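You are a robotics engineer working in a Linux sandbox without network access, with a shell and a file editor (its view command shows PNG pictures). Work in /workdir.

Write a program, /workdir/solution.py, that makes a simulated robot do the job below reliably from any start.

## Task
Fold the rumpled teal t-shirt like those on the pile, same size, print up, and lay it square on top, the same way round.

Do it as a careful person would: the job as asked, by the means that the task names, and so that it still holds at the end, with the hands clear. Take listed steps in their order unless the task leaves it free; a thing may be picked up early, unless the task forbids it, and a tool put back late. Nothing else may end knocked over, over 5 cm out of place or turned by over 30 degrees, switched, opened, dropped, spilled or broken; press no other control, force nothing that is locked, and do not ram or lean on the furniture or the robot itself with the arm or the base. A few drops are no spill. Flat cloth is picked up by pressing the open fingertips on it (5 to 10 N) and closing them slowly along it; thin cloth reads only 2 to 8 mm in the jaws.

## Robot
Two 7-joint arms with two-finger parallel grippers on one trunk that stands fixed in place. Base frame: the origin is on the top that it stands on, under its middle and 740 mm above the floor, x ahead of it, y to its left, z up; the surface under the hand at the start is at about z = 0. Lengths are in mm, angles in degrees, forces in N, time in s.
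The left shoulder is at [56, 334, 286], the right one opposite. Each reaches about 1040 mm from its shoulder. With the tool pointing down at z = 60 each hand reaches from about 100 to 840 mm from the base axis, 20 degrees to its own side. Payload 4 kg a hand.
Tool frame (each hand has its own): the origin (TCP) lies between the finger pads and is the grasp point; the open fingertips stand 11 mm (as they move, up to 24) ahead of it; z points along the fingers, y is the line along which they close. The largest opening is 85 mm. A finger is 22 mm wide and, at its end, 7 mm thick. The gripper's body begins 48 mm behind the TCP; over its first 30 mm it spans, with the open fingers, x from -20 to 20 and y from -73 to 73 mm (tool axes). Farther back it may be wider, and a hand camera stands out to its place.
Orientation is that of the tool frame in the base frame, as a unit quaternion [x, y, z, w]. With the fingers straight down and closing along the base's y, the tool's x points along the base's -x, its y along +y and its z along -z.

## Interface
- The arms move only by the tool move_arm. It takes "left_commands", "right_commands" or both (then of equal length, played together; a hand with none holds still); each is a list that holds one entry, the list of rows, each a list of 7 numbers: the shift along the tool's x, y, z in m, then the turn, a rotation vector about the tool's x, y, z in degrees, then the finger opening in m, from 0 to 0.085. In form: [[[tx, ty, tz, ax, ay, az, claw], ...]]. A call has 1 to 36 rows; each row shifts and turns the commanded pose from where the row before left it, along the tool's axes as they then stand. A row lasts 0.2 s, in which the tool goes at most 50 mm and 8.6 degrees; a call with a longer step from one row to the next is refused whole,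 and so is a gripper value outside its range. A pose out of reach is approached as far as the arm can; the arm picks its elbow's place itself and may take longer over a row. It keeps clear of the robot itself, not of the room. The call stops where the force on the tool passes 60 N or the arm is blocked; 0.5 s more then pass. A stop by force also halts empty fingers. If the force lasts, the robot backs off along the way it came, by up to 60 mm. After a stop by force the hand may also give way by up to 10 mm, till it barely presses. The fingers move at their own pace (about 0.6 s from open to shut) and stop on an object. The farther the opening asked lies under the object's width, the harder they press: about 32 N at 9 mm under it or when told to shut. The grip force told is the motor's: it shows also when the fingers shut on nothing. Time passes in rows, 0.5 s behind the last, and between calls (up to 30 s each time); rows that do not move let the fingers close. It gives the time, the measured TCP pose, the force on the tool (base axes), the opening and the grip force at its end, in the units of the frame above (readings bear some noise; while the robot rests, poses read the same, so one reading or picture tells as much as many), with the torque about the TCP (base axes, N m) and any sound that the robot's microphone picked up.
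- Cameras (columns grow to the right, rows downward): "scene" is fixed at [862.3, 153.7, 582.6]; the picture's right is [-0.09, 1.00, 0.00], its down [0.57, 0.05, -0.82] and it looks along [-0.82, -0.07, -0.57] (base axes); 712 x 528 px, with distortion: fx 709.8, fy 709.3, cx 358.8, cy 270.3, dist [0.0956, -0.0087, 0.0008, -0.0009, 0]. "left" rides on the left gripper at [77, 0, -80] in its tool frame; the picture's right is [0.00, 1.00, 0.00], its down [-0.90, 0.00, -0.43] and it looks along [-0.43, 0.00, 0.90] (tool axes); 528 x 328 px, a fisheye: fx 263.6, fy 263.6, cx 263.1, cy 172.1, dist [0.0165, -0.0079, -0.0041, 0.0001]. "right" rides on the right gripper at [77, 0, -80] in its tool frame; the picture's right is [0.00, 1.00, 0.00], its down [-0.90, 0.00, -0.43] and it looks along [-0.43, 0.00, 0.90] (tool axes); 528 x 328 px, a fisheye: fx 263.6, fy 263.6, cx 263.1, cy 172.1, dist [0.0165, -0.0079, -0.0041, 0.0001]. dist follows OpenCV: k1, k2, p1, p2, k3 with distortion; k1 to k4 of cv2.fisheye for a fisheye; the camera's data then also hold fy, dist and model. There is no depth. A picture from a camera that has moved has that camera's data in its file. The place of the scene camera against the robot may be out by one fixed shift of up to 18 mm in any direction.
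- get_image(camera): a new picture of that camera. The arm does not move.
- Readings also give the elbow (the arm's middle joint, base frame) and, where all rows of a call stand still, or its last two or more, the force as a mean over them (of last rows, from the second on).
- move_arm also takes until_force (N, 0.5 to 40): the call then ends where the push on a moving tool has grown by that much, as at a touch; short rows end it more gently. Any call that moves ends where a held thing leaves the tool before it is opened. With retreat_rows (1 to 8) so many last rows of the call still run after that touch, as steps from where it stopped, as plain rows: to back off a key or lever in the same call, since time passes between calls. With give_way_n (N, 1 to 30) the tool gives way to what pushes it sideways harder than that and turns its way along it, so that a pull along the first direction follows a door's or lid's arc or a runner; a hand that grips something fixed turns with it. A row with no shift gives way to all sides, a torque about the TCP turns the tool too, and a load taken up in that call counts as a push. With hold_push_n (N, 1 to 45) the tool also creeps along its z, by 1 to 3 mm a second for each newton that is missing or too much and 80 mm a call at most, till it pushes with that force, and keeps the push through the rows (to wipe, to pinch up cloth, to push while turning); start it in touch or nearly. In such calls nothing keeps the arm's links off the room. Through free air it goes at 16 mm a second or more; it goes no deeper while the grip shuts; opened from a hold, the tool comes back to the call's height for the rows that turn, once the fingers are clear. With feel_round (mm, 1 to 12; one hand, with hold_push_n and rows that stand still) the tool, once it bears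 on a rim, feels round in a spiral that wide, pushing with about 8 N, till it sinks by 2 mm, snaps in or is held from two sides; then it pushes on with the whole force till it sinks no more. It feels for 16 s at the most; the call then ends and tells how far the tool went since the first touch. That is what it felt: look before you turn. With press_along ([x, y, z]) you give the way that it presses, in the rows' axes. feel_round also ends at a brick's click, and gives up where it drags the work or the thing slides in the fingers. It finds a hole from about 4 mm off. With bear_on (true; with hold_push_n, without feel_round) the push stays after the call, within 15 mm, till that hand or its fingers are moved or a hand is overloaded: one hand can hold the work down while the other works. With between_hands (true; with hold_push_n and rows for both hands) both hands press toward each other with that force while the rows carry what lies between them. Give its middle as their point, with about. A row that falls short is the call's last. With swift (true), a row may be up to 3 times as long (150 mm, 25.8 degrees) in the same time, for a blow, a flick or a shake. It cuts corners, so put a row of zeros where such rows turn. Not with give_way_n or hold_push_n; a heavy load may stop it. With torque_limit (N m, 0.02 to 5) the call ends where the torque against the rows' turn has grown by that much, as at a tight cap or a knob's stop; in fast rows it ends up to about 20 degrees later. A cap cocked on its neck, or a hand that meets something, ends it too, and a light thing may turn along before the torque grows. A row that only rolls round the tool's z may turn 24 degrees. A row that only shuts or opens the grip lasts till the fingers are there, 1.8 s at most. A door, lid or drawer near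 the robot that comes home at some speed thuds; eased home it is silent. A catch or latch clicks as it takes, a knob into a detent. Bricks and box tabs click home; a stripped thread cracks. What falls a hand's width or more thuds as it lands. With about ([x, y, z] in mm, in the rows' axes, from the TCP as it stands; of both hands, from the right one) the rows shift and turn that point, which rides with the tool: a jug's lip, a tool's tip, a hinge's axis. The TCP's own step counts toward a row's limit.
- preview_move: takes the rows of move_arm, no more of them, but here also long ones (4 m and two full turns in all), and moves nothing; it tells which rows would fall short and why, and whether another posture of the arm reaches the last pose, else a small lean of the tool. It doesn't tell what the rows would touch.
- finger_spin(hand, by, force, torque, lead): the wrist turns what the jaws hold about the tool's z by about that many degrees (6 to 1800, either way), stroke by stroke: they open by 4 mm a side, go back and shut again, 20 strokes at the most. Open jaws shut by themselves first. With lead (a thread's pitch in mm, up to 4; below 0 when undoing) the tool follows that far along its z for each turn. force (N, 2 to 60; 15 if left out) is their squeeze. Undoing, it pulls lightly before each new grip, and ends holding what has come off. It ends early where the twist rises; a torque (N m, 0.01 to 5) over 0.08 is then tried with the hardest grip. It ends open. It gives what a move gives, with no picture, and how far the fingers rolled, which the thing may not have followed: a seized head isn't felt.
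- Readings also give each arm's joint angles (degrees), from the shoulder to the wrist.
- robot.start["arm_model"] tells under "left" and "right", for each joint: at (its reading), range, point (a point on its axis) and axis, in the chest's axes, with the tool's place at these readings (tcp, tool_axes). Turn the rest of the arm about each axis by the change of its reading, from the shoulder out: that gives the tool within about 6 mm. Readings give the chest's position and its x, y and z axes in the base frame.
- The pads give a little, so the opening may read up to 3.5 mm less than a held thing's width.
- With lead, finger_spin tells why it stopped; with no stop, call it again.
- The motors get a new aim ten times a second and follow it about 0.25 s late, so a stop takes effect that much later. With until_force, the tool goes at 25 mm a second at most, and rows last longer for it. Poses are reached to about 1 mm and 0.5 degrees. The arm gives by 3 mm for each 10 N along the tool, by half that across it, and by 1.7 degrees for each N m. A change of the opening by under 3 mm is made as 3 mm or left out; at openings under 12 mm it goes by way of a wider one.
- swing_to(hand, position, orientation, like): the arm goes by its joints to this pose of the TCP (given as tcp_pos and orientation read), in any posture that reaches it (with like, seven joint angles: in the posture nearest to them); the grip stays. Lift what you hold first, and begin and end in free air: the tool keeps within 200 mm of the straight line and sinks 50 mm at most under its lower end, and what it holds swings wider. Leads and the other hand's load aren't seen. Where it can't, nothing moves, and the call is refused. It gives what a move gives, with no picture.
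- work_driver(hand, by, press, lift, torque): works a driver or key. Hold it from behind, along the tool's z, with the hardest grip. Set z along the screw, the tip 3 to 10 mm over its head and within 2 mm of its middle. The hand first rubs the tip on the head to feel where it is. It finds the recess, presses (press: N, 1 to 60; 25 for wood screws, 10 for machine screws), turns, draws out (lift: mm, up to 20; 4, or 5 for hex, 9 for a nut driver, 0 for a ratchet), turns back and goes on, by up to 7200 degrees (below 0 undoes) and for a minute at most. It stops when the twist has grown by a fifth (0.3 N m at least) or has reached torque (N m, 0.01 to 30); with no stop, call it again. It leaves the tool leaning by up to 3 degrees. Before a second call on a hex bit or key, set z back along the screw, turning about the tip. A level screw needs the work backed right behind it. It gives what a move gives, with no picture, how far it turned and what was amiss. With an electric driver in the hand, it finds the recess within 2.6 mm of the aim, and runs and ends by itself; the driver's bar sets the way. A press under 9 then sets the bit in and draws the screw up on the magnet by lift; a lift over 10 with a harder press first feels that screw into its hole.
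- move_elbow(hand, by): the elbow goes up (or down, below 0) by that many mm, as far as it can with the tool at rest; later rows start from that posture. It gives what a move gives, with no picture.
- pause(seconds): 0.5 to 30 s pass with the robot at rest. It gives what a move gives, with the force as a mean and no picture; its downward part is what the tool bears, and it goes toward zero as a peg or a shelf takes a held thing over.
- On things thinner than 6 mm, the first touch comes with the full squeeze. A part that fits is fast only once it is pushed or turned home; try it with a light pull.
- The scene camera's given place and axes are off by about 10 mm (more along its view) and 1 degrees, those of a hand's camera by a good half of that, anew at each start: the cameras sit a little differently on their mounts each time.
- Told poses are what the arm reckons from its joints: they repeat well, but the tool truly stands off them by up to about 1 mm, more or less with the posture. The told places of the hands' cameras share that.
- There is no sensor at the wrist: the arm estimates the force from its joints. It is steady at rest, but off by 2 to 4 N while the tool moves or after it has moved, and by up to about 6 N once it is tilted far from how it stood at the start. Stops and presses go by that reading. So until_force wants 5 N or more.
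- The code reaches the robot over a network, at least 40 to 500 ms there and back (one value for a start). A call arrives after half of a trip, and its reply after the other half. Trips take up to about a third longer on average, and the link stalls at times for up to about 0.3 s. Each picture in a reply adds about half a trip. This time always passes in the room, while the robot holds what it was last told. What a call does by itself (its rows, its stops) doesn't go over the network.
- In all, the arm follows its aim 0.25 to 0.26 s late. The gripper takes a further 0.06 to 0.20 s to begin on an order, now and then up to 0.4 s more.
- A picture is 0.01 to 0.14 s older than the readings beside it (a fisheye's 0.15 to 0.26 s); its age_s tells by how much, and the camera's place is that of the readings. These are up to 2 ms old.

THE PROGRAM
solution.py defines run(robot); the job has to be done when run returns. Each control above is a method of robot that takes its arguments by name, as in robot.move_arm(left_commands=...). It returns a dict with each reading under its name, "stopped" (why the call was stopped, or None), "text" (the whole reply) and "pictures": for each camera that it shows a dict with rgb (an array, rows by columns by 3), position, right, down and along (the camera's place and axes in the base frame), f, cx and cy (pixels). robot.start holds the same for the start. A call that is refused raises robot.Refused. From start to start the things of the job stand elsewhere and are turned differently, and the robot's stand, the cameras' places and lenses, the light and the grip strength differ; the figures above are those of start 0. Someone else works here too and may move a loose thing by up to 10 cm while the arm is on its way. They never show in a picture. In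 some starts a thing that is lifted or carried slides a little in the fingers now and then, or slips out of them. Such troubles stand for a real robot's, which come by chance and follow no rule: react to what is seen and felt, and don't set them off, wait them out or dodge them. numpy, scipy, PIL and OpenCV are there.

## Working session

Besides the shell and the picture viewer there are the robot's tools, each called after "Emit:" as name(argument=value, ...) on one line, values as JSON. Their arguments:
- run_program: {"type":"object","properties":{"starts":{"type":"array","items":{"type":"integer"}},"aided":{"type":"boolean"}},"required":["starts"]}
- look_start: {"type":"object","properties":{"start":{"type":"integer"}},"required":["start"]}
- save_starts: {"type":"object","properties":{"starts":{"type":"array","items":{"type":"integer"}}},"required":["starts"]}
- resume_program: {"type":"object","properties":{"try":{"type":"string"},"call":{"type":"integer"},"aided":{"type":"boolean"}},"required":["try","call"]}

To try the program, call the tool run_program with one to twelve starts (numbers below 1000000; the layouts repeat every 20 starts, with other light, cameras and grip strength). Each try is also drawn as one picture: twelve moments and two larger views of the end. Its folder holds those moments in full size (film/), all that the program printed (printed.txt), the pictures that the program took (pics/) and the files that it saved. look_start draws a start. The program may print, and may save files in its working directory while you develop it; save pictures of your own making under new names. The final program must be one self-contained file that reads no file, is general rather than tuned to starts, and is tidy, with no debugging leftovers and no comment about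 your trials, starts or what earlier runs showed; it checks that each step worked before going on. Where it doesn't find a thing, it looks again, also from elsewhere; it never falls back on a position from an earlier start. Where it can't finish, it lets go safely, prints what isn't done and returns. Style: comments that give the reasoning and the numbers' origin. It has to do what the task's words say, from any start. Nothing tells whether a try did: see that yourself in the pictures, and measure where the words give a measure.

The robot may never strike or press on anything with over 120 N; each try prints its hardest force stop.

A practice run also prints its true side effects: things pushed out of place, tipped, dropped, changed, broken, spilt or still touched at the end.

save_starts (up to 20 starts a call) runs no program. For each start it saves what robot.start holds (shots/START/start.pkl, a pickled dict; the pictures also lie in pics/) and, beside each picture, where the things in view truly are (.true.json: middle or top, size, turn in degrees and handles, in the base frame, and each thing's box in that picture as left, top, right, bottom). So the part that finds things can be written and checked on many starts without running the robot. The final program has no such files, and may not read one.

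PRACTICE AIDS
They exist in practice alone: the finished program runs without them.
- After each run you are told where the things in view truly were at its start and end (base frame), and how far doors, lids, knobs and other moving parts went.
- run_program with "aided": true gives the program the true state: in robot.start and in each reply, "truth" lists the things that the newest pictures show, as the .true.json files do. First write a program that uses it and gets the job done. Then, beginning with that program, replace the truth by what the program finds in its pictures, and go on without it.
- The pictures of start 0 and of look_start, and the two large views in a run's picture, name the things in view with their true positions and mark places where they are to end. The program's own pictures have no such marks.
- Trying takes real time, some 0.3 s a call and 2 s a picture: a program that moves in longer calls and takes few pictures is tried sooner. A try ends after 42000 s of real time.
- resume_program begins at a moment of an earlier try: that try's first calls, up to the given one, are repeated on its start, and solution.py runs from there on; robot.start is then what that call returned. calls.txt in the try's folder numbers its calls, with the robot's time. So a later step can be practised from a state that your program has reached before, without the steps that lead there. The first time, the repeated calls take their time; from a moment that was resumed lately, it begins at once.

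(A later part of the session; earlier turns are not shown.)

```bash
cd /workdir; cat src/c_views.py src/d_plan.py
```

```text
# ---------------------------------------------------------------- pictures

class Grid:
    """A map of the table top: columns run along x, rows along y."""

    def __init__(self, low, high, step):
        self.low, self.step = np.array(low, float), step
        xs, ys = (np.arange(a, b, step) for a, b in zip(low, high))
        self.xy = np.stack(np.meshgrid(xs, ys), -1)
        self.shape = self.xy.shape[:2]

    @classmethod
    def round(cls, middle, reach, step):
        return cls(middle - reach, middle + reach, step)

    def place(self, cells):
        return self.low + np.asarray(cells, float) * self.step

    def cell(self, xy):
        return (np.asarray(xy, float) - self.low) / self.step

    def read(self, image, xy):
        c = self.cell(xy)
        return ndimage.map_coordinates(image, [c[..., 1].ravel(), c[..., 0].ravel()], order=1,
                                       mode="nearest").reshape(c.shape[:-1])

    def paint(self, polygon):
        mask = np.zeros(self.shape, np.uint8)
        cv2.fillPoly(mask, [np.round(self.cell(polygon) * 16).astype(np.int32)], 1, shift=4)
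        return mask > 0

    def depth(self, mask):
        """Distance to the mask's border in mm, below zero outside it."""
        inner, outer = (cv2.distanceTransform(m.astype(np.uint8), cv2.DIST_L2, cv2.DIST_MASK_PRECISE)
                        for m in (mask, ~mask))
        return np.where(mask, inner - 0.5, 0.5 - outer) * self.step


class View:
    """A picture from a hand's fisheye. mount: that camera's true shift (mm) and turn
    (degrees) against its told place, in its own axes."""

    def __init__(self, hand, picture, mount):
        self.hand, self.picture, self.mount = hand, picture, mount
        # Exposure differs from picture to picture, so the table's hue is taken from each.
        rgb = picture["rgb"].astype(np.float32)
        hues = greenness(rgb)[(greenness(rgb) < -0.08) & (rgb[..., 0] > 80) & (rgb[..., 2] < 0.55 * rgb[..., 0])]
        self.wood_hue = np.median(hues) if len(hues) else -0.2

    def is_wood(self, rgb):
        return (greenness(rgb) < 0.6 * self.wood_hue) & (rgb[..., 0] > 60) & (rgb[..., 2] < 0.55 * rgb[..., 0])

    def frame(self, mount=None):
        mount = self.mount if mount is None else mount
        axes = np.column_stack([self.picture[k] for k in ("right", "down", "along")])
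        return self.picture["position"] + axes @ mount[:3], axes @ Rotation.from_rotvec(mount[3:], degrees=True).as_matrix()

    def pixels(self, points):
        origin, axes = self.frame()
        pic, local = self.picture, (points - origin) @ axes
        radius = np.hypot(local[..., 0], local[..., 1]) + 1e-9
        angle = np.arctan2(radius, local[..., 2])
        scale = angle * np.polyval([*pic["dist"][::-1], 1], angle ** 2) / radius
        u, v = pic["cx"] + pic["f"] * scale * local[..., 0], pic["cy"] + pic["fy"] * scale * local[..., 1]
        height, width = pic["rgb"].shape[:2]
        # Past 1.05 rad the lens's rim darkens the picture.
        return u, v, (angle < 1.05) & (u > 1) & (u < width - 2) & (v > 1) & (v < height - 2)

    def flatten(self, grid, z=0.0):
        """The picture as it lies on the level z, and which cells it shows."""
        u, v, shown = self.pixels(np.dstack([grid.xy, np.full(grid.shape, z)]))
        rgb = cv2.remap(self.picture["rgb"].astype(np.float32), u.astype(np.float32), v.astype(np.float32), cv2.INTER_LINEAR)
        return rgb, shown

    def rays(self, points):
        """Directions to base-frame points, in the camera's axes."""
        origin, axes = self.frame()
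        return (points - origin) @ axes

    def land(self, rays, z=0.0, mount=None):
        origin, axes = self.frame(mount)
        way = rays @ axes.T
        return origin[:2] + way[..., :2] * ((z - origin[2]) / way[..., 2:])


def greenness(rgb):
    """About +0.2 on the teal cloth, -0.25 on the wood and 0 on all that is grey, in any light."""
    return (rgb[..., 1] - rgb[..., 0]) / (rgb.sum(-1) + 30)


def is_cloth(rgb):
    return (greenness(rgb) > 0.05) & (rgb[..., 2] > 1.05 * rgb[..., 0]) & (rgb[..., 1] > 25)


def disc(radius):
    return cv2.getStructuringElement(cv2.MORPH_ELLIPSE, (2 * radius + 1, 2 * radius + 1))


def grow(mask, cells):
    """The mask grown by so many cells, or shrunk if that is below zero."""
    change = cv2.dilate if cells > 0 else cv2.erode
    return change(mask.astype(np.uint8), disc(abs(int(cells)))) > 0


def patches(mask):
    """The mask's connected parts, largest first."""
    count, labels, stats, _ = cv2.connectedComponentsWithStats(mask.astype(np.uint8), connectivity=4)
    return [labels == k for k in sorted(range(1, count), key=lambda k: -stats[k, cv2.CC_STAT_AREA])[:12]]


def grain_matches(views, grid):
    """Pairs of spots of wood grain that two views share: (view, view, place, place, weight)."""
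    half, slack = 14, 10
    grains, clear = [], []
    for view in views:
        rgb, shown = view.flatten(grid)
        light = np.log(rgb[..., 1] + 10)
        grains.append(cv2.GaussianBlur(light, (0, 0), 1.0) - cv2.GaussianBlur(light, (0, 0), 5))
        near = np.linalg.norm(grid.xy - view.frame()[0][:2], axis=-1) < view.frame()[0][2]
        whole = grow(grow(view.is_wood(rgb), 1), -1) & shown & near
        clear.append(cv2.erode(whole.astype(np.uint8), np.ones((2 * half + 13,) * 2), borderValue=0) > 0)
    edge = half + slack
    for a, b in itertools.combinations(range(len(views)), 2):
        spots = np.argwhere((clear[a] & clear[b])[edge:-edge:20, edge:-edge:20]) * 20 + edge
        for r, c in spots[::1 + len(spots) // 60]:
            score = cv2.matchTemplate(grains[b][r - edge:r + edge + 1, c - edge:c + edge + 1],
                                      grains[a][r - half:r + half + 1, c - half:c + half + 1], cv2.TM_CCOEFF_NORMED)
            _, best, _, (i, j) = cv2.minMaxLoc(score)
            if best < 0.7 or not (0 < i < 2 * slack and 0 < j < 2 * slack):
                continue
            # Along the grain the peak is flat, so its curvature weighs each direction.
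            s = score[j - 1:j + 2, i - 1:i + 2].astype(float)
            cross = (s[2, 2] + s[0, 0] - s[0, 2] - s[2, 0]) / 4
            curve = -np.array([[s[1, 0] - 2 * s[1, 1] + s[1, 2], cross], [cross, s[0, 1] - 2 * s[1, 1] + s[2, 1]]])
            if np.linalg.eigvalsh(curve)[0] > 0.004:
                shift = np.linalg.solve(curve, [(s[1, 2] - s[1, 0]) / 2, (s[2, 1] - s[0, 1]) / 2]) + (i - slack, j - slack)
                yield a, b, grid.place((c, r)), grid.place(np.add((c, r), shift)), np.linalg.cholesky(curve / 0.1).T


def calibrate(views, mounts, grid):
    """Find how the hand cameras truly sit, so that all views agree on the wood's grain."""
    found = list(grain_matches(views, grid))
    if len(found) < 30:
        return None
    first, second, here, there, weight = (np.array(part) for part in zip(*found))
    sights = [(k, which, pick, views[k].rays(np.column_stack([spots[pick], np.zeros(pick.sum())])))
              for which, (index, spots) in enumerate(((first, here), (second, there)))
              for k in range(len(views)) for pick in [index == k] if pick.any()]
    # The mounts are said to be off by some 6 mm and 0.6 degrees.
    spread = np.tile([4, 4, 4, 0.4, 0.4, 0.4], 2)

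    def misfit(x):
        landed = np.zeros((2, len(found), 2))
        for k, which, pick, rays in sights:
            landed[which, pick] = views[k].land(rays, mount=x.reshape(2, 6)[HANDS.index(views[k].hand)])
        return np.concatenate([np.einsum("nij,nj->ni", weight, landed[0] - landed[1]).ravel(), x / spread])

    best = optimize.least_squares(misfit, np.concatenate([mounts[h] for h in HANDS]), loss="soft_l1", x_scale=spread)
    for h, mount in zip(HANDS, best.x.reshape(2, 6)):
        mounts[h][:] = mount
    return float(np.median(np.abs(best.fun)))


# ---------------------------------------------------------------- planning a move

@dataclass
class Grip:
    """What one pair of fingertips is to do with the cloth."""
    way: np.ndarray      # their path, from the pinch to the release
    out: np.ndarray      # at each point of it, the bearing in which the held edge faces
    slack: float = 10.0  # by how many degrees the jaws may sit askew on that edge
    rest: int = 0        # the point at which hanging cloth is given time to stop swinging, if any


# The hands come from this far above the pinch and leave to as far above the release: a swing may sink by 50 mm.
HOVER = 160.0
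# A tool's lean and twist are chosen at this many points: over the pinch, at it, on the way, at the release, over it.
KNOTS = 7


class Plan:
    """How the hands lean and twist along their ways so that they keep all limits and are otherwise as
    upright and as square to the cloth as may be. turns: quarter turns from each edge's bearing to the camera."""

    def __init__(self, grips, turns, table):
        self.grips, self.turns, self.table = grips, turns, table
        count = len(next(iter(grips.values())).way)
        places = np.concatenate([[0], np.linspace(1, KNOTS - 2, count), [KNOTS - 1]])
        self.spread = excess(1 - np.abs(places[:, None] - np.arange(KNOTS)))
        size = len(grips) * KNOTS * 3
        probes = np.vstack([np.zeros(size), 0.05 * np.eye(size)])

        def slopes(x):
            r = self.misfits(x + probes)[0]
            return (r[1:] - r[0]).T / 0.05

        fit = optimize.least_squares(lambda x: self.misfits(x[None])[0][0], np.zeros(size), slopes,
                                     x_scale=10.0, ftol=0.004, max_nfev=45)
        self.x, self.cost = fit.x, fit.cost
        self.fault = float(self.misfits(fit.x[None])[1].max())
        self.poses = {h: [Pose(*pose, 0.0) for pose in zip(p[0], heading[0], lean[0])]
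                      for h, _, _, p, heading, lean, _ in self.tools(fit.x[None])}

    def tools(self, x):
        for h, knots in zip(self.grips, np.moveaxis(x.reshape(len(x), -1, KNOTS, 3), 1, 0)):
            grip, values = self.grips[h], self.spread @ knots
            tips = np.vstack([grip.way[0] + UP * HOVER, grip.way, grip.way[-1] + UP * HOVER])
            heading = np.pad(grip.out, 1, "edge") + 90 * self.turns[h] + values[..., 0]
            axes = tool_axes(heading, values[..., 1:])
            yield h, grip, knots, tcp_for(tips, axes), heading, values[..., 1:], axes

    def misfits(self, x):
        wishes, faults, postures = [], [], []
        for h, grip, knots, p, heading, lean, axes in self.tools(x):
            postures.append(Posture(h, p, heading, axes))
            faults.append(postures[-1].faults(self.table).reshape(len(x), -1))
            # Both fingertips must reach the cloth at the pinch; a lean about the line between them does no harm up to 30 degrees.
            cant, nod = (np.degrees(axes[:, 1, 2, k]) for k in (1, 0))
            faults.append(excess(np.stack([3 * (np.abs(cant) - 4), 2 * (np.abs(nod) - 30), np.abs(knots[:, 1, 0]) - 2.5 * grip.slack,
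                                           norm(knots[:, -2, 1:]) - 55], -1)))
            wishes += [knots[..., 0] / [60, grip.slack, 45, 45, 45, 2 * grip.slack, 60], cant[:, None] / 3,
                       (knots[..., 1:] / np.array([50, 20, 50, 50, 50, 22, 50])[:, None]).reshape(len(x), -1),
                       np.diff(knots, axis=1).reshape(len(x), -1) / 30]
        if len(postures) == 1:
            postures.append(PARKED[OTHER[h]].posture(OTHER[h]))
        faults.append(postures[0].clash(postures[1]))
        faults = np.concatenate(faults, -1)
        return np.concatenate([faults / 2, *wishes], -1), faults


def awkwardness(hand, xy):
    """A quick guess at how hard it is for a hand to work at table height there, in mm."""
    own, mast, other = (norm(xy - place) for place in (FOOT[hand], np.zeros(2), FOOT[OTHER[hand]]))
    behind = excess(60 - xy[..., 0]) * np.where(SIDE[hand] * xy[..., 1] < 330, 1, 0.2)
    return excess(290 - own) + excess(own - 700) + 2 * excess(150 - mast) + 2 * excess(170 - other) + 2 * behind


def pair_awkwardness(a, b):
    """The same for the left hand at a and the right hand at b: the arms should not cross."""
    crossed = excess(wrap(np.abs(wrap(bearing(a - b) - 90))) - 100) * 5
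    return awkwardness("left", a) + awkwardness("right", b) + crossed


def plan_moves(choices, table, tolerance=4.0):
    """The sound plans for the choices, each a grip for one hand or both, best first.
    A fault of up to tolerance, in mm or degrees, is left to the margins of the limits."""
    plans = []
    for grips in choices:
        ways = {h: grip.way[:, :2] for h, grip in grips.items()}
        low = np.all([grip.way[:, 2] < 150 for grip in grips.values()], 0)
        guess = pair_awkwardness(ways["left"], ways["right"]) if len(grips) == 2 else awkwardness(*next(iter(ways.items())))
        if guess[low].max() > 400:
            continue
        options = []
        for h, grip in grips.items():
            roll = grip.out - bearing(ways[h] - FOOT[h])
            options.append([k for k in range(-9, 10, 2) if abs(roll[0] + 90 * k) < 160 + 2.5 * grip.slack
                            and np.abs(roll + 90 * k).max() < 230])
        plans += [Plan(grips, dict(zip(grips, turns)), table) for turns in itertools.product(*options)]
    return sorted((plan for plan in plans if plan.fault < tolerance), key=lambda plan: plan.cost)


def either_hand(grips):
    return [dict(zip(hands, grips)) for hands in itertools.permutations(HANDS, len(grips))]
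```

```bash
cd /workdir; cat src/e_shirt.py src/e_sight.py
```

```text
# ---------------------------------------------------------------- the shirt's outline

# Half the outline of the shirt lying flat, in mm along it from the hem and across from its middle:
# hem corner, armpit, the cuff's two corners, shoulder, the collar's side, back of the neck.
HALF_OUTLINE = np.array([(0, 0), (0, 155), (246, 157), (238, 197), (311, 250), (380, 135), (422, 53), (413, 0)], float)
OUTLINE = np.vstack([HALF_OUTLINE[:-1] * (1, -1), HALF_OUTLINE[:0:-1]])
HEM_CORNER, SLEEVE_TIP, LENGTH = HALF_OUTLINE[1], HALF_OUTLINE[4], 422.0
# The inner finger is set down this far inside an edge: enough for a firm hold, little enough to lie flat again.
INSET = 24.0
SIDE_INSETS = np.array([(-4, -INSET), (15, -INSET)])


def trace(polygon, step):
    """Evenly spaced points round a counter-clockwise polygon, and the outward direction at each."""
    loop = np.vstack([polygon, polygon[:1]])
    run = np.concatenate([[0], np.cumsum(norm(np.diff(loop, axis=0)))])

    def sample(shift):
        return np.stack([np.interp(np.arange(0, run[-1], step) + shift, run, c, period=run[-1]) for c in loop.T], -1)
    return sample(0), -left_of(unit(sample(10) - sample(-10)))


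class Cloth:
    """The shirt as it is seen lying on the table."""

    def __init__(self, sight, mask):
        self.sight, self.grid, self.mask = sight, sight.grid, mask
        self.points, self.ink = self.grid.xy[mask], self.grid.xy[mask & sight.ink]
        self.middle, self.area = self.points.mean(0), len(self.points) * self.grid.step ** 2
        border = max(cv2.findContours(mask.astype(np.uint8), cv2.RETR_EXTERNAL, cv2.CHAIN_APPROX_NONE)[0], key=len)
        border = self.grid.place(border[:, 0])
        border = ndimage.gaussian_filter1d(border[::-1], 1.5, axis=0, mode="wrap")
        self.edge, self.normal = trace(border, 3.0)
        # The border runs through the outermost cells' middles.
        self.edge += self.normal * self.grid.step / 2
        self.tree = spatial.cKDTree(np.column_stack([self.edge, 22 * self.normal]))

    def ends(self):
        """The two points of the outline that lie farthest apart."""
        apart = norm(self.edge[:, None] - self.edge)
        return self.edge[list(np.unravel_index(np.argmax(apart), apart.shape))]

    def outermost(self, way, near=None, within=60.0):
        """The outline's point that lies farthest in that direction, of those near a place."""
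        edge = self.edge if near is None else self.edge[norm(self.edge - near) < max(within, norm(self.edge - near).min() + 10)]
        return edge[np.argmax(edge @ way)]

    def within(self, spot):
        """The nearest place where a finger is wholly on the cloth."""
        inner = self.grid.xy[grow(self.mask, -round(FINGER_HALF_WIDTH / self.grid.step))]
        return inner[np.argmin(norm(inner - spot))] if len(inner) else spot

    def bite(self, corner, misses):
        """Where to pinch that corner, farther in after pinches that came up empty, and the bearing in which it points."""
        inward = unit(self.points[norm(self.points - corner) < 45].mean(0) - corner)
        return self.within(corner + inward * (INSET + 8 * min(misses, 2))), float(bearing(-inward))

    def fit(self, outline):
        """Where a shape lies of which at least a part shows in the outline. Best first."""
        points, normals = trace(outline, 10.0)
        centre, grid, guesses = points.mean(0), Grid.round(self.middle, 300, 10.0), []
        for heading in range(0, 360, 4):
            # Each pair of points that face the same way votes for a place.
            turn = Place(np.zeros(2), heading)
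            i, j = np.nonzero(turn.world(normals) @ self.normal[::2].T > 0.97)
            votes = np.histogram2d(*grid.cell(self.edge[::2][j] - turn.world(points - centre)[i]).T, np.arange(61) - 0.5)[0]
            votes = ndimage.gaussian_filter(votes, 1.0)
            for cell in np.argwhere((votes == ndimage.maximum_filter(votes, 7)) & (votes > 0.7 * votes.max())):
                guesses.append((votes[tuple(cell)], Place(grid.place(cell) - turn.world(centre), heading)))
        chosen = []
        for _, guess in sorted(guesses, key=lambda guess: -guess[0]):
            if len(chosen) < 24 and not any(abs(wrap(guess.heading - c.heading)) < 9 and norm(guess.world(centre) - c.world(centre)) < 30
                                            for c in chosen):
                chosen.append(guess)
        return sorted((Fit(self, outline, guess) for guess in chosen), key=lambda fit: -fit.score)


class Fit:
    """A shape laid over the cloth's outline, starting from a guess, and how well it agrees."""

    def __init__(self, cloth, outline, place):
        self.cloth = cloth
        points, normals = trace(outline, 6.0)
        for reach in (25, 20, 16, 13, 12, 12):
            here, facing = place.world(points), Place(np.zeros(2), place.heading).world(normals)
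            apart, nearest = cloth.tree.query(np.column_stack([here, 22 * facing]))
            agrees = np.exp(-(apart / reach) ** 2)
            pivot = here.mean(0)
            slopes = np.column_stack([facing, dot(left_of(here - pivot), facing) / 200])
            weighted = slopes.T * agrees
            step = np.linalg.solve(weighted @ slopes + 0.5 * np.eye(3), weighted @ dot(cloth.edge[nearest] - here, facing))
            turn = np.degrees(step[2] / 200)
            place = Place(Place(pivot + step[:2], turn).world(place.origin - pivot), place.heading + turn)
        self.place = place
        inside = cloth.grid.paint(place.world(outline))
        cell = cloth.grid.step ** 2
        self.stray = (cloth.mask & ~grow(inside, round(10 / cloth.grid.step))).sum() * cell
        self.missing = (~cloth.mask & grow(inside, -round(10 / cloth.grid.step))).sum() * cell
        # The length of outline that agrees; cloth outside the shape counts against it.
        self.score = 6.0 * agrees.sum() - self.stray / 40

    def corner(self, spot, facing, within=60.0):
        """The cloth's outermost point near that spot of the shape and in that direction, both in the shape's frame."""
        return self.place.local(self.cloth.outermost(Place(np.zeros(2), self.place.heading).world(facing), self.place.world(spot), within))

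    def side_corners(self, side):
        return np.array([self.corner(SLEEVE_TIP * (1, side), (0.15, side), 90.0), self.corner(HEM_CORNER * (1, side), (-1, side))])

    def side_misfits(self, side):
        """How far the sleeve's tip and the hem's corner on that side are from where they belong."""
        return norm(self.side_corners(side) - np.array([SLEEVE_TIP, HEM_CORNER]) * (1, side))

    def side_picks(self, side):
        """Where to pinch those two."""
        return np.array([self.cloth.within(pick) for pick in self.place.world(self.side_corners(side) + SIDE_INSETS * (1, side))])

    def end(self, across, way):
        """How far along the cloth ends on that line, toward the collar (way 1) or the hem (-1)."""
        local = self.place.local(self.cloth.edge)
        return local[np.argmax(way * local[:, 0] - 10 * excess(np.abs(local[:, 1] - across) - 5)), 0]

    def ridges(self):
        """The area of the flat shirt's body that is lighter or darker than its surroundings by over 4 percent, as slopes are."""
        grid, bands = self.cloth.grid, []
        for view in self.cloth.sight.views:
            rgb, shown = view.flatten(grid, 4.0)
            part = grow(is_cloth(rgb) & shown, -5) & self.cloth.mask
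            fine, wide = (cv2.GaussianBlur(np.log(rgb[..., 1] + 1) * part, (0, 0), s) / (cv2.GaussianBlur(part * 1.0, (0, 0), s) + 1e-6)
                          for s in (7 / grid.step, 30 / grid.step))
            bands.append(np.ma.array(fine - wide, mask=~part))
        # The sleeves' seams are dark too, and are left out.
        body = grid.paint(self.place.world([(15, -135), (230, -135), (260, -105), (385, -95), (385, 95), (260, 105), (230, 135), (15, 135)]))
        return (np.abs(np.ma.median(np.ma.stack(bands), 0).filled(0)) > 0.04)[body].sum() * grid.step ** 2


# ---------------------------------------------------------------- what lies on the table

class Sight:
    """What several views agree on at the level z. A thing that stands higher covers different
    ground in each of them, so a cell is bare if any view shows wood there. hidden: a box to see past."""

    def __init__(self, views, grid, z, hidden=None):
        self.views, self.grid = views, grid
        self.wood, self.seen, teal = (np.zeros(grid.shape, bool) for _ in range(3))
        self.inks = []
        near = round(6 / grid.step)
        for view in views:
            rgb, shown = view.flatten(grid, z)
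            if hidden is not None:
                block = np.vstack([at(hidden.corners(14), level) for level in (0.0, hidden.top + 4)])
                shadow = view.land(view.rays(block), z)
                shown &= ~grid.paint(shadow[spatial.ConvexHull(shadow).vertices])
            green, cloth = greenness(rgb), grow(grow(is_cloth(rgb) & shown, -1), 1)
            # The blurred border is cut half way between the two colours.
            bare = shown & (green < -0.03) & grow(grow(view.is_wood(rgb), -1), near + 1)
            whole = ndimage.binary_fill_holes(grow(grow(cloth, 2 * near), -2 * near)) & ~bare
            ink = np.zeros(grid.shape, bool)
            if cloth.any():
                ink = grow(whole, -near) & (green < 0.5 * np.median(green[cloth])) & (rgb[..., 0] > 1.3 * np.median(rgb[cloth, 0]))
            self.wood |= bare
            self.seen |= bare | grow(whole, 1)
            teal |= whole
            self.inks.append(ink)
        self.cloth = ndimage.binary_fill_holes(grow(teal, 1) & ~self.wood)
        self.ink = np.any(self.inks, 0) & self.cloth

    def pieces(self, least):
        """The pieces of cloth that cover at least so many square mm, largest first."""
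        return [piece for piece in patches(grow(grow(self.cloth, -1), 1)) if piece.sum() * self.grid.step ** 2 > least]


def box_round(points, top=0.0):
    middle, (a, b), angle = cv2.minAreaRect(points.astype(np.float32))
    return Box(np.array(middle), angle + 90 * (b > a), max(a, b), min(a, b), top)


def print_level(views, middle):
    """The height at which the views agree on the print round that place, and how well they do (0 to 1)."""
    grid = Grid.round(middle, 170, 2.5)

    def agreement(z):
        inks = [ndimage.gaussian_filter(ink.astype(float), 1.0).ravel() for ink in Sight(views, grid, z).inks if ink.sum() > 150]
        if len(inks) < 2:
            return 0.0
        inks = unit(np.array(inks))
        return float((inks @ inks.T)[np.triu_indices(len(inks), 1)].mean())

    rough = max(np.arange(0.0, 150, 10), key=agreement)
    return max((agreement(z), z) for z in rough + np.arange(-8, 9, 2))[::-1]


def folded_shirt(views, middle, top):
    """The folded shirt whose top lies at that height near that place; None if what is there isn't one."""
    # Its rounded edges reach out farthest some 10 mm below the top.
    sight = Sight(views, Grid.round(middle, 280, 1.5), top - 10)
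    for piece in sorted(sight.pieces(15000), key=lambda piece: norm(sight.grid.xy[piece].mean(0) - middle))[:1]:
        points, ink = sight.grid.xy[piece], sight.grid.xy[piece & sight.ink]
        box = box_round(points, top)
        if len(ink) < 200 or len(points) * sight.grid.step ** 2 < 0.82 * box.length * box.width:
            return None
        # The print begins below the collar and runs on to the fold, so it lies off the middle, away from the collar.
        offset = box.local(ink.mean(0))
        if abs(offset[1]) > abs(offset[0]):
            box = replace(box, heading=box.heading + 90, length=box.width, width=box.length)
        return replace(box, heading=wrap(box.heading + 180 * (box.local(ink.mean(0))[0] > 0)))
    return None


class Table:
    """The table's top, and how much free room there is round each spot of it."""

    def __init__(self, views):
        self.grid = grid = Grid((-900, -1200), (1200, 1200), 4.0)
        sight = Sight(views, grid, 0.0)
        wood = patches(grow(grow(sight.wood, -2), 2))
        if not wood:
            raise Trouble("no table in sight")
        # The views show the top's rim too, which makes it look some 8 mm larger on every side.
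        self.from_edge = -box_round(grid.xy[grow(wood[0], -1)]).distance(grid.xy) - 8
        self.pieces = [grid.xy[piece] for piece in sight.pieces(4000) if (self.from_edge[piece] > 0).mean() > 0.5]
        # Where no view shows wood or cloth, something stands.
        free = np.any([view.is_wood(rgb) & shown for view in views for rgb, shown in [view.flatten(grid)]], 0) | grow(sight.cloth, 5)
        posts = np.min([norm(grid.xy - place) - radius for place, radius, _ in POSTS], 0)
        fixtures = grow(grow(~free & (self.from_edge > 16) & (posts > 25), -1), 3)
        self.from_fixtures = ndimage.gaussian_filter(grid.depth(~fixtures).clip(-50, 400), 1.5)
        # Cloth and fingers give the fixtures a wide berth, as a light sign is soon knocked over.
        self.from_things = self.from_standing = np.minimum(self.from_fixtures - 30, posts)
        # Hanging cloth must not get between the columns or behind them.
        robot = [(-900, -385), (115, -385), (115, -260), (55, -100), (55, 100), (115, 260), (115, 385), (-900, 385)]
        self.from_robot = np.minimum(grid.depth(~grid.paint(robot)), self.from_fixtures)
        self.pile = None

    def mark(self, pile):
        # The lower shirts stick out from under the top one by a finger's width.
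        self.pile, self.from_things = pile, np.minimum(self.from_standing, pile.distance(self.grid.xy) - 12)

    def over_pile(self, points):
        return np.hypot(excess(self.pile.distance(points)), excess(points[..., 2] - self.pile.top))

    def over_fixtures(self, points):
        # What stands on a shop's table is taken to be 10 cm tall.
        return np.hypot(excess(self.grid.read(self.from_fixtures, points[..., :2])), excess(points[..., 2] - 100))

    def cells(self, xy):
        cells = np.clip(np.rint(self.grid.cell(xy)).astype(int), 0, np.array(self.grid.shape[::-1]) - 1)
        return cells[..., 1], cells[..., 0]

    def room(self, xy, overhang=0.0):
        """How far xy is from the nearest thing in the way, or from the table's edge moved out by overhang."""
        cells = self.cells(xy)
        return np.minimum(self.from_things[cells], self.from_edge[cells] + overhang)


def viewpoints(target, table, height, turn=0.0, apart=170.0):
    """Poses in which both cameras look down at the target, one from each side, with the fingers out of its way."""
    offsets = np.stack(np.meshgrid(*[np.arange(-600, 601, 30.0)] * 2), -1).reshape(-1, 2)
    poses, first = {}, None
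    for h in sorted(HANDS, key=lambda h: norm(target - FOOT[h])):
        heading = np.full(len(offsets), bearing(target - FOOT[h]) + SIDE[h] * turn)
        # The middle of the view that the fingers leave free is 15 degrees off the tool's axis, toward them.
        lean = toward(heading) * (15 + np.degrees(np.arctan2(-dot(offsets, toward(heading)), height)))[:, None]
        axes = tool_axes(heading, lean)
        p = at(target + offsets, height) - axes @ np.array([77.0, 0.0, -80.0])
        posture = Posture(h, p, heading, axes)
        fault = posture.faults(table).sum(-1) + (0 if first is None else posture.clash(first))
        k = np.argmin(norm(offsets - (0, SIDE[h] * apart)) + 30 * fault)
        poses[h] = Pose(p[k], heading[k], lean[k], 85.0)
        first = poses[h].posture(h)
    return poses
```

```bash
cd /workdir; cat src/f_hands.py src/g_ways.py src/h_sites.py src/dev.py dev/hook.py; cat tmp/sm.sh tmp/om.py tmp/fin.py tmp/lg.sh
```

```text
# ---------------------------------------------------------------- looking and handling

class Worker:
    """The robot with its eyes and hands, and what it knows of the table."""

    def __init__(self, robot):
        self.robot, self.arms = robot, Arms(robot)
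        self.mounts = {h: np.zeros(6) for h in HANDS}
        self.table = None
        # Where the fingers last let go of the cloth, and how many pinches in a row have come up empty.
        self.released, self.misses = np.zeros((0, 2)), 0

    def photos(self, poses):
        # The last rows stand still, as a fisheye's picture is up to 0.26 s old.
        self.arms.play({h: [pose, pose] for h, pose in poses.items()})
        return [View(h, self.robot.get_image(camera=h)["pictures"][h], self.mounts[h]) for h in poses]

    def look(self, target, height=600.0):
        """Four views of the target, so that fingers and arms hide no part of it in all of them."""
        views = []
        for poses in (viewpoints(target, self.table, height), viewpoints(target, self.table, height - 40, turn=45.0, apart=130.0)):
            if self.arms.swing(poses):
                views += self.photos(poses)
        if not views:
            raise Trouble("the cameras can't be brought over the table")
        return views

    def holds(self, h):
        # Empty jaws read 0, a single fold of this cloth about 2 mm.
        return self.arms.width(h) > 0.8

    def ready(self, plan):
        """Go to where the plan begins. False if the arms can't get there, or can't follow it from there."""
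        return (self.arms.swing({**PARKED, **{h: way[0] for h, way in plan.poses.items()}})
                and self.arms.can_play({h: way[1:] for h, way in plan.poses.items()}))

    def handle(self, plan, gap=32.0, wipe=24.0, pin=False, turn_back=False):
        """Pinch the cloth with jaws that open by gap, take it along the plan's ways, and let go of it.
        If it slips from one hand, the other lays it down all the same, or with turn_back where it came from."""
        arms, poses = self.arms, plan.poses
        self.pinch(plan, gap)
        self.released = np.array([grip.way[-1, :2] for grip in plan.grips.values()])
        grip = next(iter(plan.grips.values()))
        reached, last = 1, len(grip.way)
        for stop in ([grip.rest + 1] if grip.rest else []) + [last]:
            done = arms.play({h: way[reached + 1:stop + 1] for h, way in poses.items()})
            if not done or not all(self.holds(h) for h in poses):
                reached = min(range(reached, stop + 1), key=lambda k: sum(norm(way[k].p - arms.aim[h].p) for h, way in poses.items()))
                if any(self.holds(h) for h in poses):
                    rest = range(reached, 1, -1) if turn_back else range(min(reached + 1, last), last + 1)
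                    arms.play({h: [way[k] for k in rest or [2]] for h, way in poses.items()})
                self.drop(poses)
                raise Trouble("the cloth slipped on the way" if done or arms.now["stopped"] else "an arm fell short on the way")
            reached = stop
        self.let_go(plan, gap, wipe, pin)

    def drop(self, hands):
        """Open the jaws where they are, and rise."""
        aim = self.arms.aim
        self.arms.play({h: [aim[h].moved(0, 40.0), aim[h].moved(UP * excess(HOVER + 25 - aim[h].p[2]), 40.0)] for h in hands})

    def pinch(self, plan, gap):
        def across_edge(h):
            line = unit(plan.poses[h][1].axes()[:2, 1])
            return at(line * np.sign(line @ toward(plan.grips[h].out[0])), 0.0)

        # The inner finger stays where it is put down and pins the cloth, while the outer one sweeps the edge up to it.
        # Aiming 1 mm into the table presses with 5 to 8 N, as the arm gives by 3 mm for 10 N.
        steps = [(1, 45), (1, 10), (1, -1.2), (1, -1.2)] + [(s, -0.5) for s in np.linspace(1, 0, round(gap / 8) + 1)[1:]] + [(0, -0.5)]
        deeper = 0.6 * min(self.misses, 2)
        ways = {h: [way[1].moved(across_edge(h) * gap * s / 2 + UP * (z - deeper), gap * s) for s, z in steps] for h, way in plan.poses.items()}
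        self.misses += 1
        if not (self.arms.play({h: [plan.poses[h][0].moved(0, gap), way[0]] for h, way in ways.items()})
                and self.arms.play({h: way[1:] for h, way in ways.items()}, pressing=True)):
            self.drop(ways)
            raise Trouble("a hand met something on its way down")
        if not all(self.holds(h) for h in ways):
            self.drop(ways)
            raise Missed("a pinch came up empty")
        self.misses = 0

    def let_go(self, plan, gap, wipe, pin):
        """Open with the trailing finger at rest, so that the held edge unrolls forward, stroke it flat, and rise.
        With pin, that finger first comes down on the cloth and keeps it from springing back."""
        arms, ways = self.arms, {}
        if pin:
            arms.touch_down(plan.poses, 16.0)
        for h, way in plan.poses.items():
            line = unit(way[-2].axes()[:2, 1])
            on, here = at(line * (line @ unit((plan.grips[h].way[-1] - plan.grips[h].way[-2])[:2])), 0.0), arms.aim[h]
            opening = [here.moved(on * (width / 2 - lag), width) for width, lag in [(12.0, 3), (gap * 0.7, 2), (gap, 0)]]
            stroke = [way[-2].moved(on * (gap / 2 + s) + UP * z, gap) for s, z in [(0, 0), (wipe, 0), (wipe, 35)]]
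            ways[h] = opening + stroke + [way[-1].moved(0, gap)]
        if not arms.play(ways):
            self.drop(ways)


# ---------------------------------------------------------------- the ways of the fingertips

def fold_grips(picks, ends, height):
    """An edge goes over on an arc that is flatter than a half circle, so that it doesn't pull on the fold."""
    angle, grips = np.linspace(0, np.pi, 11), []
    for pick, end in zip(picks, ends):
        xy = pick + (end - pick) * ((1 - np.cos(angle)) / 2)[:, None]
        z = 0.375 * norm(end - pick) * np.sin(angle) + height * np.minimum(1, angle / 1.2)
        grips.append(Grip(at(xy, z), np.full(len(angle), bearing(pick - end))))
    return either_hand(grips)


def clear_of_columns(xy):
    """The nearest place where an arm can hold its hand high: not over its own column."""
    for foot in FOOT.values():
        xy = xy + unit(xy - foot) * excess(300 - norm(xy - foot))
    return xy


def lay_grips(bites, middle, ends, travel, hang, drag, floor=0.0, height=10.0, slack=15.0, stiff=False):
    """Peel the cloth off the table till it hangs free, and lay it down again while travelling on, so that it
    trails out flat behind the hands. bites: (place, bearing of the edge); middle: of the cloth as it lies;
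    ends: where the fingertips let go; hang: the cloth's length below them; drag: how far its end is to slide."""
    picks, ends, way = np.array([bite[0] for bite in bites]), np.array(ends), toward(travel)
    first, last = picks.mean(0), ends.mean(0)
    # A hand that ends farther on has more cloth under it, and rides higher by as much.
    lead = (ends - last) @ way
    top, start = hang + floor + 25, last - way * (hang + drag)
    peak = first + unit(middle - first) * min(norm(middle - first), 0.5 * hang)
    peak = clear_of_columns(peak + unit(start - peak) * min(norm(start - peak), 40))
    peel = np.array([(0, 0, 0), (0.15, 0.28, 0), (0.45, 0.58, 0.1), (0.8, 0.85, 0.3), (1, 1, 0.5)])
    # Limp cloth is paid out straight down as the hands go on; a stiff packet tips over about its lower end.
    down = np.array([(0.1, 0.99), (0.36, 0.86), (0.62, 0.65), (0.83, 0.4), (0.96, 0.16), (1, 0)] if stiff else
                    [(0.08, 0.9), (0.3, 0.72), (0.55, 0.5), (0.78, 0.28), (0.93, 0.12), (1, 0)])
    across = clear_of_columns(np.maximum((peak + start) / 2, (220, -np.inf)))
    centre = np.vstack([at(first + (peak - first) * peel[:, :1], top * peel[:, 1]), at([across, start], top),
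                        at(start + (last - start) * down[:, :1], floor + height + (hang - height) * down[:, 1])])
    turned = np.concatenate([peel[:, 2], [0.8], np.ones(7)])
    raised = np.concatenate([peel[:, 1], np.ones(8)])
    landed = np.concatenate([np.zeros(7), np.pi / 2 * down[:, 0] ** 2])
    tilt = at(np.sin(landed)[:, None] * way, np.cos(landed) * raised)
    choices = []
    for hands in itertools.permutations(HANDS, len(bites)):
        if len(bites) == 1:
            turn, half, line = wrap(travel - bites[0][1], 180) * turned, np.zeros(len(turned)), 0.0
        else:
            # The line from the right hand to the left one turns the way round on which the arms don't cross.
            before, after = (SIDE[hands[0]] * (pair[0] - pair[1]) for pair in (picks, ends - lead[:, None] * way))
            line = 90 + wrap(bearing(before) - 90)
            turn = (90 + wrap(bearing(after) - 90) - line) * turned
            half = (norm(before) + (norm(after) - norm(before)) * turned) / 2
        choices.append({h: Grip(centre + at(SIDE[h] * half[:, None] * toward(line + turn), 0.0) + ahead * tilt, out + turn, slack, rest=6)
                        for h, (_, out), ahead in zip(hands, bites, lead)})
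    return choices


def mirror(point, a, b):
    across = left_of(unit(b - a))
    return point - 2 * ((point - a) @ across) * across


class Pattern:
    """The folds that bring the flat shirt to the size of those on the pile, in the shirt's own frame."""
    # The two hands hold the strip's ends this far from its middle, where the flaps are, and the shoulders this far.
    SPREAD, SHOULDERS = np.array([66.0, -66.0]), np.array([112.0, -112.0])
    # A ridge across the shirt holds up to 25 mm of cloth; a pull by this much takes it out.
    PULL = 36.0

    def __init__(self, pile):
        # A fold takes up some 4 mm of the cloth on either side of it. The hem end is a little narrower, so that it hides under the chest.
        self.half_top, self.half_hem = pile.width / 2 + 3, pile.width / 2 - 1
        self.length = pile.length + 3
        # Where along the shirt the hem comes to lie, and the fingers that bring it there.
        self.hem = 2 * (LENGTH - 4 - self.length)
        self.clasp = self.hem - INSET

    def crease(self, side):
        return np.array([0, side * self.half_hem]), np.array([LENGTH, side * self.half_top])

    def outline(self, sides):
        """The outline with these sides folded in."""
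        points = trace(OUTLINE, 4.0)[0]
        for side in sides:
            points = points[side * points[:, 1] < np.interp(points[:, 0], (0, LENGTH), (self.half_hem, self.half_top))]
        return points

    def side_picks(self, side):
        return (np.array([SLEEVE_TIP, HEM_CORNER]) + SIDE_INSETS) * (1, side)

    def pull(self, place, edges, way):
        """The flat shirt is drawn a little way by its shoulders (way 1) or its hem (-1), which end so far along."""
        picks = place.world(np.column_stack([np.asarray(edges) - way * INSET, self.SHOULDERS]))
        out = place.heading + 90 - 90 * way
        path = at(np.outer([0, 0.15, 0.5, 0.85, 1], toward(out)) * self.PULL, np.array([0, 14, 18, 14, 10]))
        return either_hand([Grip(at(pick, 0.0) + path, np.full(len(path), out), 15.0) for pick in picks])

    def side_fold(self, place, side, picks):
        return fold_grips(picks, [place.world(mirror(place.local(pick), *self.crease(side))) for pick in picks], 13.0)

    def hem_fold(self, place, edges):
        """edges: how far along the strip begins, at the two places where it is held."""
        return fold_grips(place.world(np.column_stack([np.asarray(edges) + INSET, self.SPREAD])),
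                          place.world(np.column_stack([np.full(2, self.clasp), self.SPREAD])), 22.0)

    def carry(self, place, packet, pile):
        """The packet is taken by shoulders and hem together, so that no flap can open while it hangs. Laid down
        travelling toward the side where the hem was, it comes to lie print up, with the collar where the hands end."""
        picks = place.world(np.column_stack([np.full(2, self.clasp - 2), self.SPREAD]))
        local = packet.local(picks)
        return lay_grips([(pick, packet.heading) for pick in picks], packet.origin, pile.world(local * (1, -1)), pile.heading,
                         hang=packet.length / 2 + local[:, 0].mean(), drag=5.0, floor=pile.top, height=20.0, slack=8.0, stiff=True)


def rank_places(table, needs, pairs, curtain, surcharge, apart):
    """Places for a piece of work, best first. needs: (points, room wanted round them, overhang allowed);
    pairs: ways of two hands at table height; curtain: points over which the cloth hangs. All in the place's own frame.
    apart: by how many mm, or a third as many degrees, the places differ at least."""
    spots = table.grid.xy[::4, ::4].reshape(-1, 2)
    spots = spots[(table.room(spots) > 0) & (norm(spots) < 900)]
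    found = []
    for heading in range(0, 360, 6):
        place = Place(spots[:, None], float(heading))
        # Room that is short counts much; more of it than is needed still counts a little.
        short = np.concatenate([room - table.room(place.world(points), overhang) for points, room, overhang in needs]
                               + [0.5 * (50 - table.from_robot[table.cells(place.world(curtain))])], -1)
        cost = 6 * excess(short.max(-1)) + 2 * excess(short).sum(-1) + 0.5 * excess(short + 40).max(-1)
        keep = np.argsort(cost)[:250]
        place, cost = Place(spots[keep, None], float(heading)), cost[keep]
        for a, b in pairs:
            a, b = place.world(a), place.world(b)
            cost += np.minimum(pair_awkwardness(a, b).max(-1), pair_awkwardness(b, a).max(-1))
        cost += surcharge(place)
        found += [(c, Place(spot, float(heading))) for c, spot in zip(cost, spots[keep])]
    tried = []
    for cost, place in sorted(found, key=lambda entry: entry[0]):
        if not any(norm(place.origin - t.origin) < apart and abs(wrap(place.heading - t.heading)) < apart / 3 for t in tried):
            tried.append(place)
            yield cost, place


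def flat_sites(table, pattern, side):
    """Where to fold the shirt, so that the hands can reach all that the folds need. It is laid down by that side, one pull short of there."""
    picks = {s: pattern.side_picks(s) for s in (1, -1)}
    pairs = [[np.array([pick, mirror(pick, *pattern.crease(s))]) for pick in picks[s]] for s in (1, -1)]
    pairs.append([np.array([(along, across) for along in (INSET, pattern.hem / 2, pattern.clasp)]) for across in pattern.SPREAD])
    # The outer finger comes down beside each edge that is pinched, and must find the table there.
    beside = np.array([SLEEVE_TIP + (0, 15), HEM_CORNER + (10, 15), (-15, pattern.SPREAD[0]), (LENGTH + 10, pattern.SPREAD[0])])
    needs = [(trace(OUTLINE, 45.0)[0], 8, 20), (np.array([(80, 0), (195, 0), (310, 0)]), 100, 20), (np.vstack([beside, beside * (1, -1)]), 15, 0),
             (np.array([SLEEVE_TIP + (-30, 45), SLEEVE_TIP + (-90, 20), HEM_CORNER + (-25, 50)]) * (1, -side), 5, 100)]
    curtain = np.array([(-30, 310), (100, 310), (230, 310), (360, 310)]) * (1, -side)

    def turning(place):
        return 2 * excess(abs(wrap(place.heading - table.pile.heading - 180)) - 70)

    return rank_places(table, needs, pairs, curtain, turning, 45.0)


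def site_cost(site, table, pattern, tolerance=4.0):
    """How hard the folds and the carry would be for a shirt lying there; infinite if one of them can't be done."""
    packet = Box(site.world((LENGTH - pattern.length / 2, 0)), site.heading, pattern.length, table.pile.width, 20.0)
    total = 0.0
    for choices in [pattern.hem_fold(site, (0, 0)), pattern.carry(site, packet, table.pile),
                    *(pattern.side_fold(site, s, site.world(pattern.side_picks(s))) for s in (1, -1))]:
        plans = plan_moves(choices, table, tolerance)
        if not plans:
            return np.inf
        total += plans[0].cost
    return total


def lanes(table, middle):
    """Where to draw the shirt out by one corner, which ends at the place's origin, so that both its ends can be pinched."""
    line = np.column_stack([np.arange(-500, 1, 50.0), np.zeros(11)])
    needs = [(line[2:-1], 85, 30), (np.array([(10, 0), (-420, 0), (-500, 0)]), 50, 0), (np.array([(-560, 0)]), 20, 60)]
    return rank_places(table, needs, [(line[-1:], line[:3])], [(-560, 0)],
                       lambda place: 0.03 * norm(place.world([(-580, 0)])[:, 0] - middle) + 0.1 * norm(place.world([(-250, 0)])[:, 0] - (350, 0)), 90.0)


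def spreads(table, a, b):
    """Where to lay the shirt down by two far ends, so that either end can be pinched together with the far corner."""
    half = np.array([(15, 0), (15, 80), (15, 165), (15, 250), (-100, 230), (-200, 180), (-280, 130), (-290, 40)], float)
    needs = [(np.vstack([half, half * (1, -1)]), 15, 0), (np.array([(-120, -100), (-120, 0), (-120, 100)]), 100, 0),
             (np.array([(-330, -130), (-330, 0), (-330, 130)]), 5, 60)]
    pairs = [([(0, 220)], [(0, -220)])] + [([(0, 220 * s)], [(-260, 110 * s)]) for s in (1, -1)]
    return rank_places(table, needs, pairs, [(-330, -130), (-330, 0), (-330, 130)],
                       lambda place: 0.4 * abs(wrap(place.heading + 90 - bearing(a - b), 180)), 60.0)


import time as _time, json as _json, re as _re
_T0 = _time.time()
_print = print
def print(*a):
    with open('log.txt', 'a') as f: _print(*a, file=f)
class Spy:
    """Development wrapper that logs every call."""
    def __init__(s, robot):
        s._r = robot; s.start = robot.start; s.Refused = robot.Refused; s.n = 0; s.truth = None; s.pile = None
        s._truth(robot.start)
    def _truth(s, st):
        for t in st.get('truth') or []:
            if t['name'] == 'toddler t-shirt': s.truth = t
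            if t['name'].startswith('folded') and t['centre'][2] > 45: s.pile = t
    def __getattr__(s, name):
        f = getattr(s._r, name)
        def call(**kw):
            try:
                st = f(**kw)
            except s.Refused as e:
                print('   REFUSED', name, e); raise
            s.n += 1; s._truth(st)
            extra = [l for l in st['text'].split('\n') if not l.startswith(('left_', 'right_', 'time_s', 'chest', 'pictures', 'stops so far')) and 'joints allow a turn' not in l]
            if 'left_tcp_pos' in st and name != 'preview_move':
                out = f"  #{s.n} {name} t={st['time_s']} real={_time.time()-_T0:.0f}"
                for h in ('left', 'right'):
                    if h + '_commands' in kw or kw.get('hand') == h:
                        out += f" | {h[0]} {np.round(st[h+'_tcp_pos']).astype(int).tolist()} F{np.round(st[h+'_force']).astype(int).tolist()} w{st[h+'_gripper_width']}/{st[h+'_gripper_force']:.0f} q{np.round(st[h+'_joint angles']).astype(int).tolist()}".replace(', ', ',')
                print(out, *extra)
            elif name == 'get_image':
                t = s.truth
                print(f"  #{s.n} image {kw['camera']}", '' if not t else _json.dumps({k: t[k] for k in ('own_corners', 'neck', 'lies_open', 'top_z')}).replace('.0,', ',').replace('.0]', ']').replace(' ', ''))
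            else:
                print(f"  #{s.n} {name}", *extra)
            return st
        return call
import pickle as _pickle, traceback as _tb
np.set_printoptions(precision=1,suppress=True,legacy='1.25')
_run=run; _find=Job.find; _handle=Worker.handle; _survey=Job.survey; _stack=Job.stack; _N=[0]
def _north(im): return np.ascontiguousarray(np.swapaxes(im,0,1)[::-1,::-1])
def _ortho(views,g,z):
    ims=[]
    for v in views:
        rgb,sh=v.flatten(g,z); rgb[~sh]=np.nan; ims.append(rgb)
    import warnings
    with warnings.catch_warnings():
        warnings.simplefilter('ignore'); im=np.nan_to_num(np.nanmedian(ims,0))
    return im[...,::-1].astype(np.uint8).copy()
def find(self,*a,**k):
    c=_find(self,*a,**k); _N[0]+=1; g=Grid.round(c.middle,330,1.5)
    im=_ortho(c.sight.views,g,4)
    cv2.imwrite(f'o{_N[0]:02d}.png',_north(im))
    _pickle.dump(dict(low=c.grid.low,mask=np.packbits(c.mask),ink=np.packbits(c.sight.ink&c.mask),shape=c.mask.shape,middle=c.middle,truth=self.robot.truth,call=self.robot.n),open(f'o{_N[0]:02d}.pkl','wb'))
    print('LOOK',_N[0],'call',self.robot.n,'middle',c.middle)
    return c
def handle(self,plan,*a,**k):
    import sys
    print('HANDLE',sys._getframe(1).f_code.co_name,'call',self.robot.n,round(plan.cost,1),round(plan.fault,1),{h:(g.way[0,:2].round().tolist(),g.way[-1].round().tolist()) for h,g in plan.grips.items()})
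    return _handle(self,plan,*a,**k)
def survey(self):
    _survey(self); print('SURVEY',self.table.pile,self.where,self.mounts)
    _pickle.dump(dict(mounts=self.mounts,pile=vars(self.table.pile)),open('survey.pkl','wb'))
def stack(self,*a):
    r=_stack(self,*a); g=Grid.round(self.table.pile.origin,165,0.75)
    im=_ortho(self.final[:1],g,75); cv2.polylines(im,[g.cell(self.table.pile.corners()).astype(np.int32)],True,(0,0,255),1)
    cv2.imwrite('o99.png',_north(im)); return r
Job.find=find; Worker.handle=handle; Job.survey=survey; Job.stack=stack
def run(robot):
    try: _run(Spy(robot))
    except Exception: print(_tb.format_exc()); raise
# one line per look: bash tmp/sm.sh RUN START...
r=$1; shift
W=230 bash /workdir/tmp/lg.sh $r "$@" | sed -E 's/^fit ([0-9]+) .*stray ([0-9]+) missing ([0-9]+) (.*) (True|False) area ([0-9]*)[0-9]{3} len ([0-9]+)[.0-9]* ridges ?(.*)/fit \1 s\2 m\3 \4 \5 A\6 L\7 R\8/; s/^fit ([0-9]{3}) s[0-9]+ m[0-9]{5} .* (True|False) (A[0-9]+ L[0-9]+) R$/f\1 \3/; s/^HANDLE ([a-z_]*) call ([0-9]*) .*/>\1@\2/; s/^fold (-?1) ([0-9]+) .*stray/fold \2 s/; s/packet Box.*length=/packet /; s/, /,/g; s/ +/ /g; s/ REFUSED swing_to.*/refused/' | tr '\n' ' ' | sed 's/ ==/\n==/g'; echo
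# montage of the looks: python3 tmp/om.py RUN SIZE start[:a-b] ...
import sys,glob,cv2,numpy as np
run=sys.argv[1]; size=int(sys.argv[2]); ims=[]; rows=[]
cols=max(1,1900//size)
for a in sys.argv[3:]:
    s,_,rg=a.partition(':'); fs=sorted(glob.glob(f'/workdir/runs/{run}_start{s}/o[0-9][0-9].png'))
    if rg:
        want=set()
        for part in rg.split(','):
            lo,_,hi=part.partition('-'); want|=set(range(int(lo),int(hi or lo)+1))
        fs=[f for f in fs if int(f[-6:-4]) in want]
    for f in fs:
        im=cv2.resize(cv2.imread(f),(size,size),interpolation=cv2.INTER_AREA if size<440 else cv2.INTER_CUBIC); cv2.putText(im,f'{s}:{f[-6:-4]}',(3,16),0,0.55,(0,255,255),2); ims.append(im)
cols=min(cols,len(ims))
while len(ims)%cols: ims.append(np.zeros_like(ims[0]))
cv2.imwrite('/workdir/tmp/a.png',np.vstack([np.hstack(ims[i:i+cols]) for i in range(0,len(ims),cols)]))
# crops of the last N hand pictures round the pile: python3 tmp/fin.py RUN N start...
import sys; sys.path.insert(0,'/workdir/tmp')
from load import *
S=source(); run=sys.argv[1]; N=int(sys.argv[2]); rows=[]; Z=int(os.environ.get('Z',400))
for s in sys.argv[3:]:
    d=f'/workdir/runs/{run}_start{s}'; sv=pickle.load(open(d+'/survey.pkl','rb')); pile=S.Box(**sv['pile'])
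    fs=[f for f in sorted(glob.glob(d+'/pics/*.png')) if 'scene' not in f][-N:]; row=[]
    for f in fs:
        h=f.split('_')[-1][:-4]; v=S.View(h,pic(f),sv['mounts'][h])
        u,w,_=v.pixels(np.vstack([S.at(pile.corners(30),z) for z in (0.,90.)]))
        c=np.array([u.max()+u.min(),w.max()+w.min()])/2; r=max(np.ptp(u),np.ptp(w))/2
        M=np.array([[1,0,r-c[0]],[0,1,r-c[1]]])*Z/2/r
        im=cv2.warpAffine(cv2.imread(f),M,(Z,Z),flags=cv2.INTER_CUBIC); cv2.putText(im,s,(3,18),0,0.6,(0,255,255),2); row.append(im)
    rows+=row
cols=min(len(rows),1900//Z)
while len(rows)%cols: rows.append(rows[0]*0)
cv2.imwrite('/workdir/tmp/a.png',np.vstack([np.hstack(rows[i:i+cols]) for i in range(0,len(rows),cols)]))
# short log: bash tmp/lg.sh RUN START...
r=$1; shift
for s in "$@"; do echo "== $s"; f=$(find runs/${r}_start$s -name log.txt); grep -v '^  #' $f | grep -v '^LOOK\|^SURVEY' | sed 's/Place(origin=array(//; s/array(//g; s/heading=//' | sed -E 's/([0-9]\.[0-9])[0-9]+/\1/g; s/\.0\b//g' | cut -c1-${W:-170}; done
```

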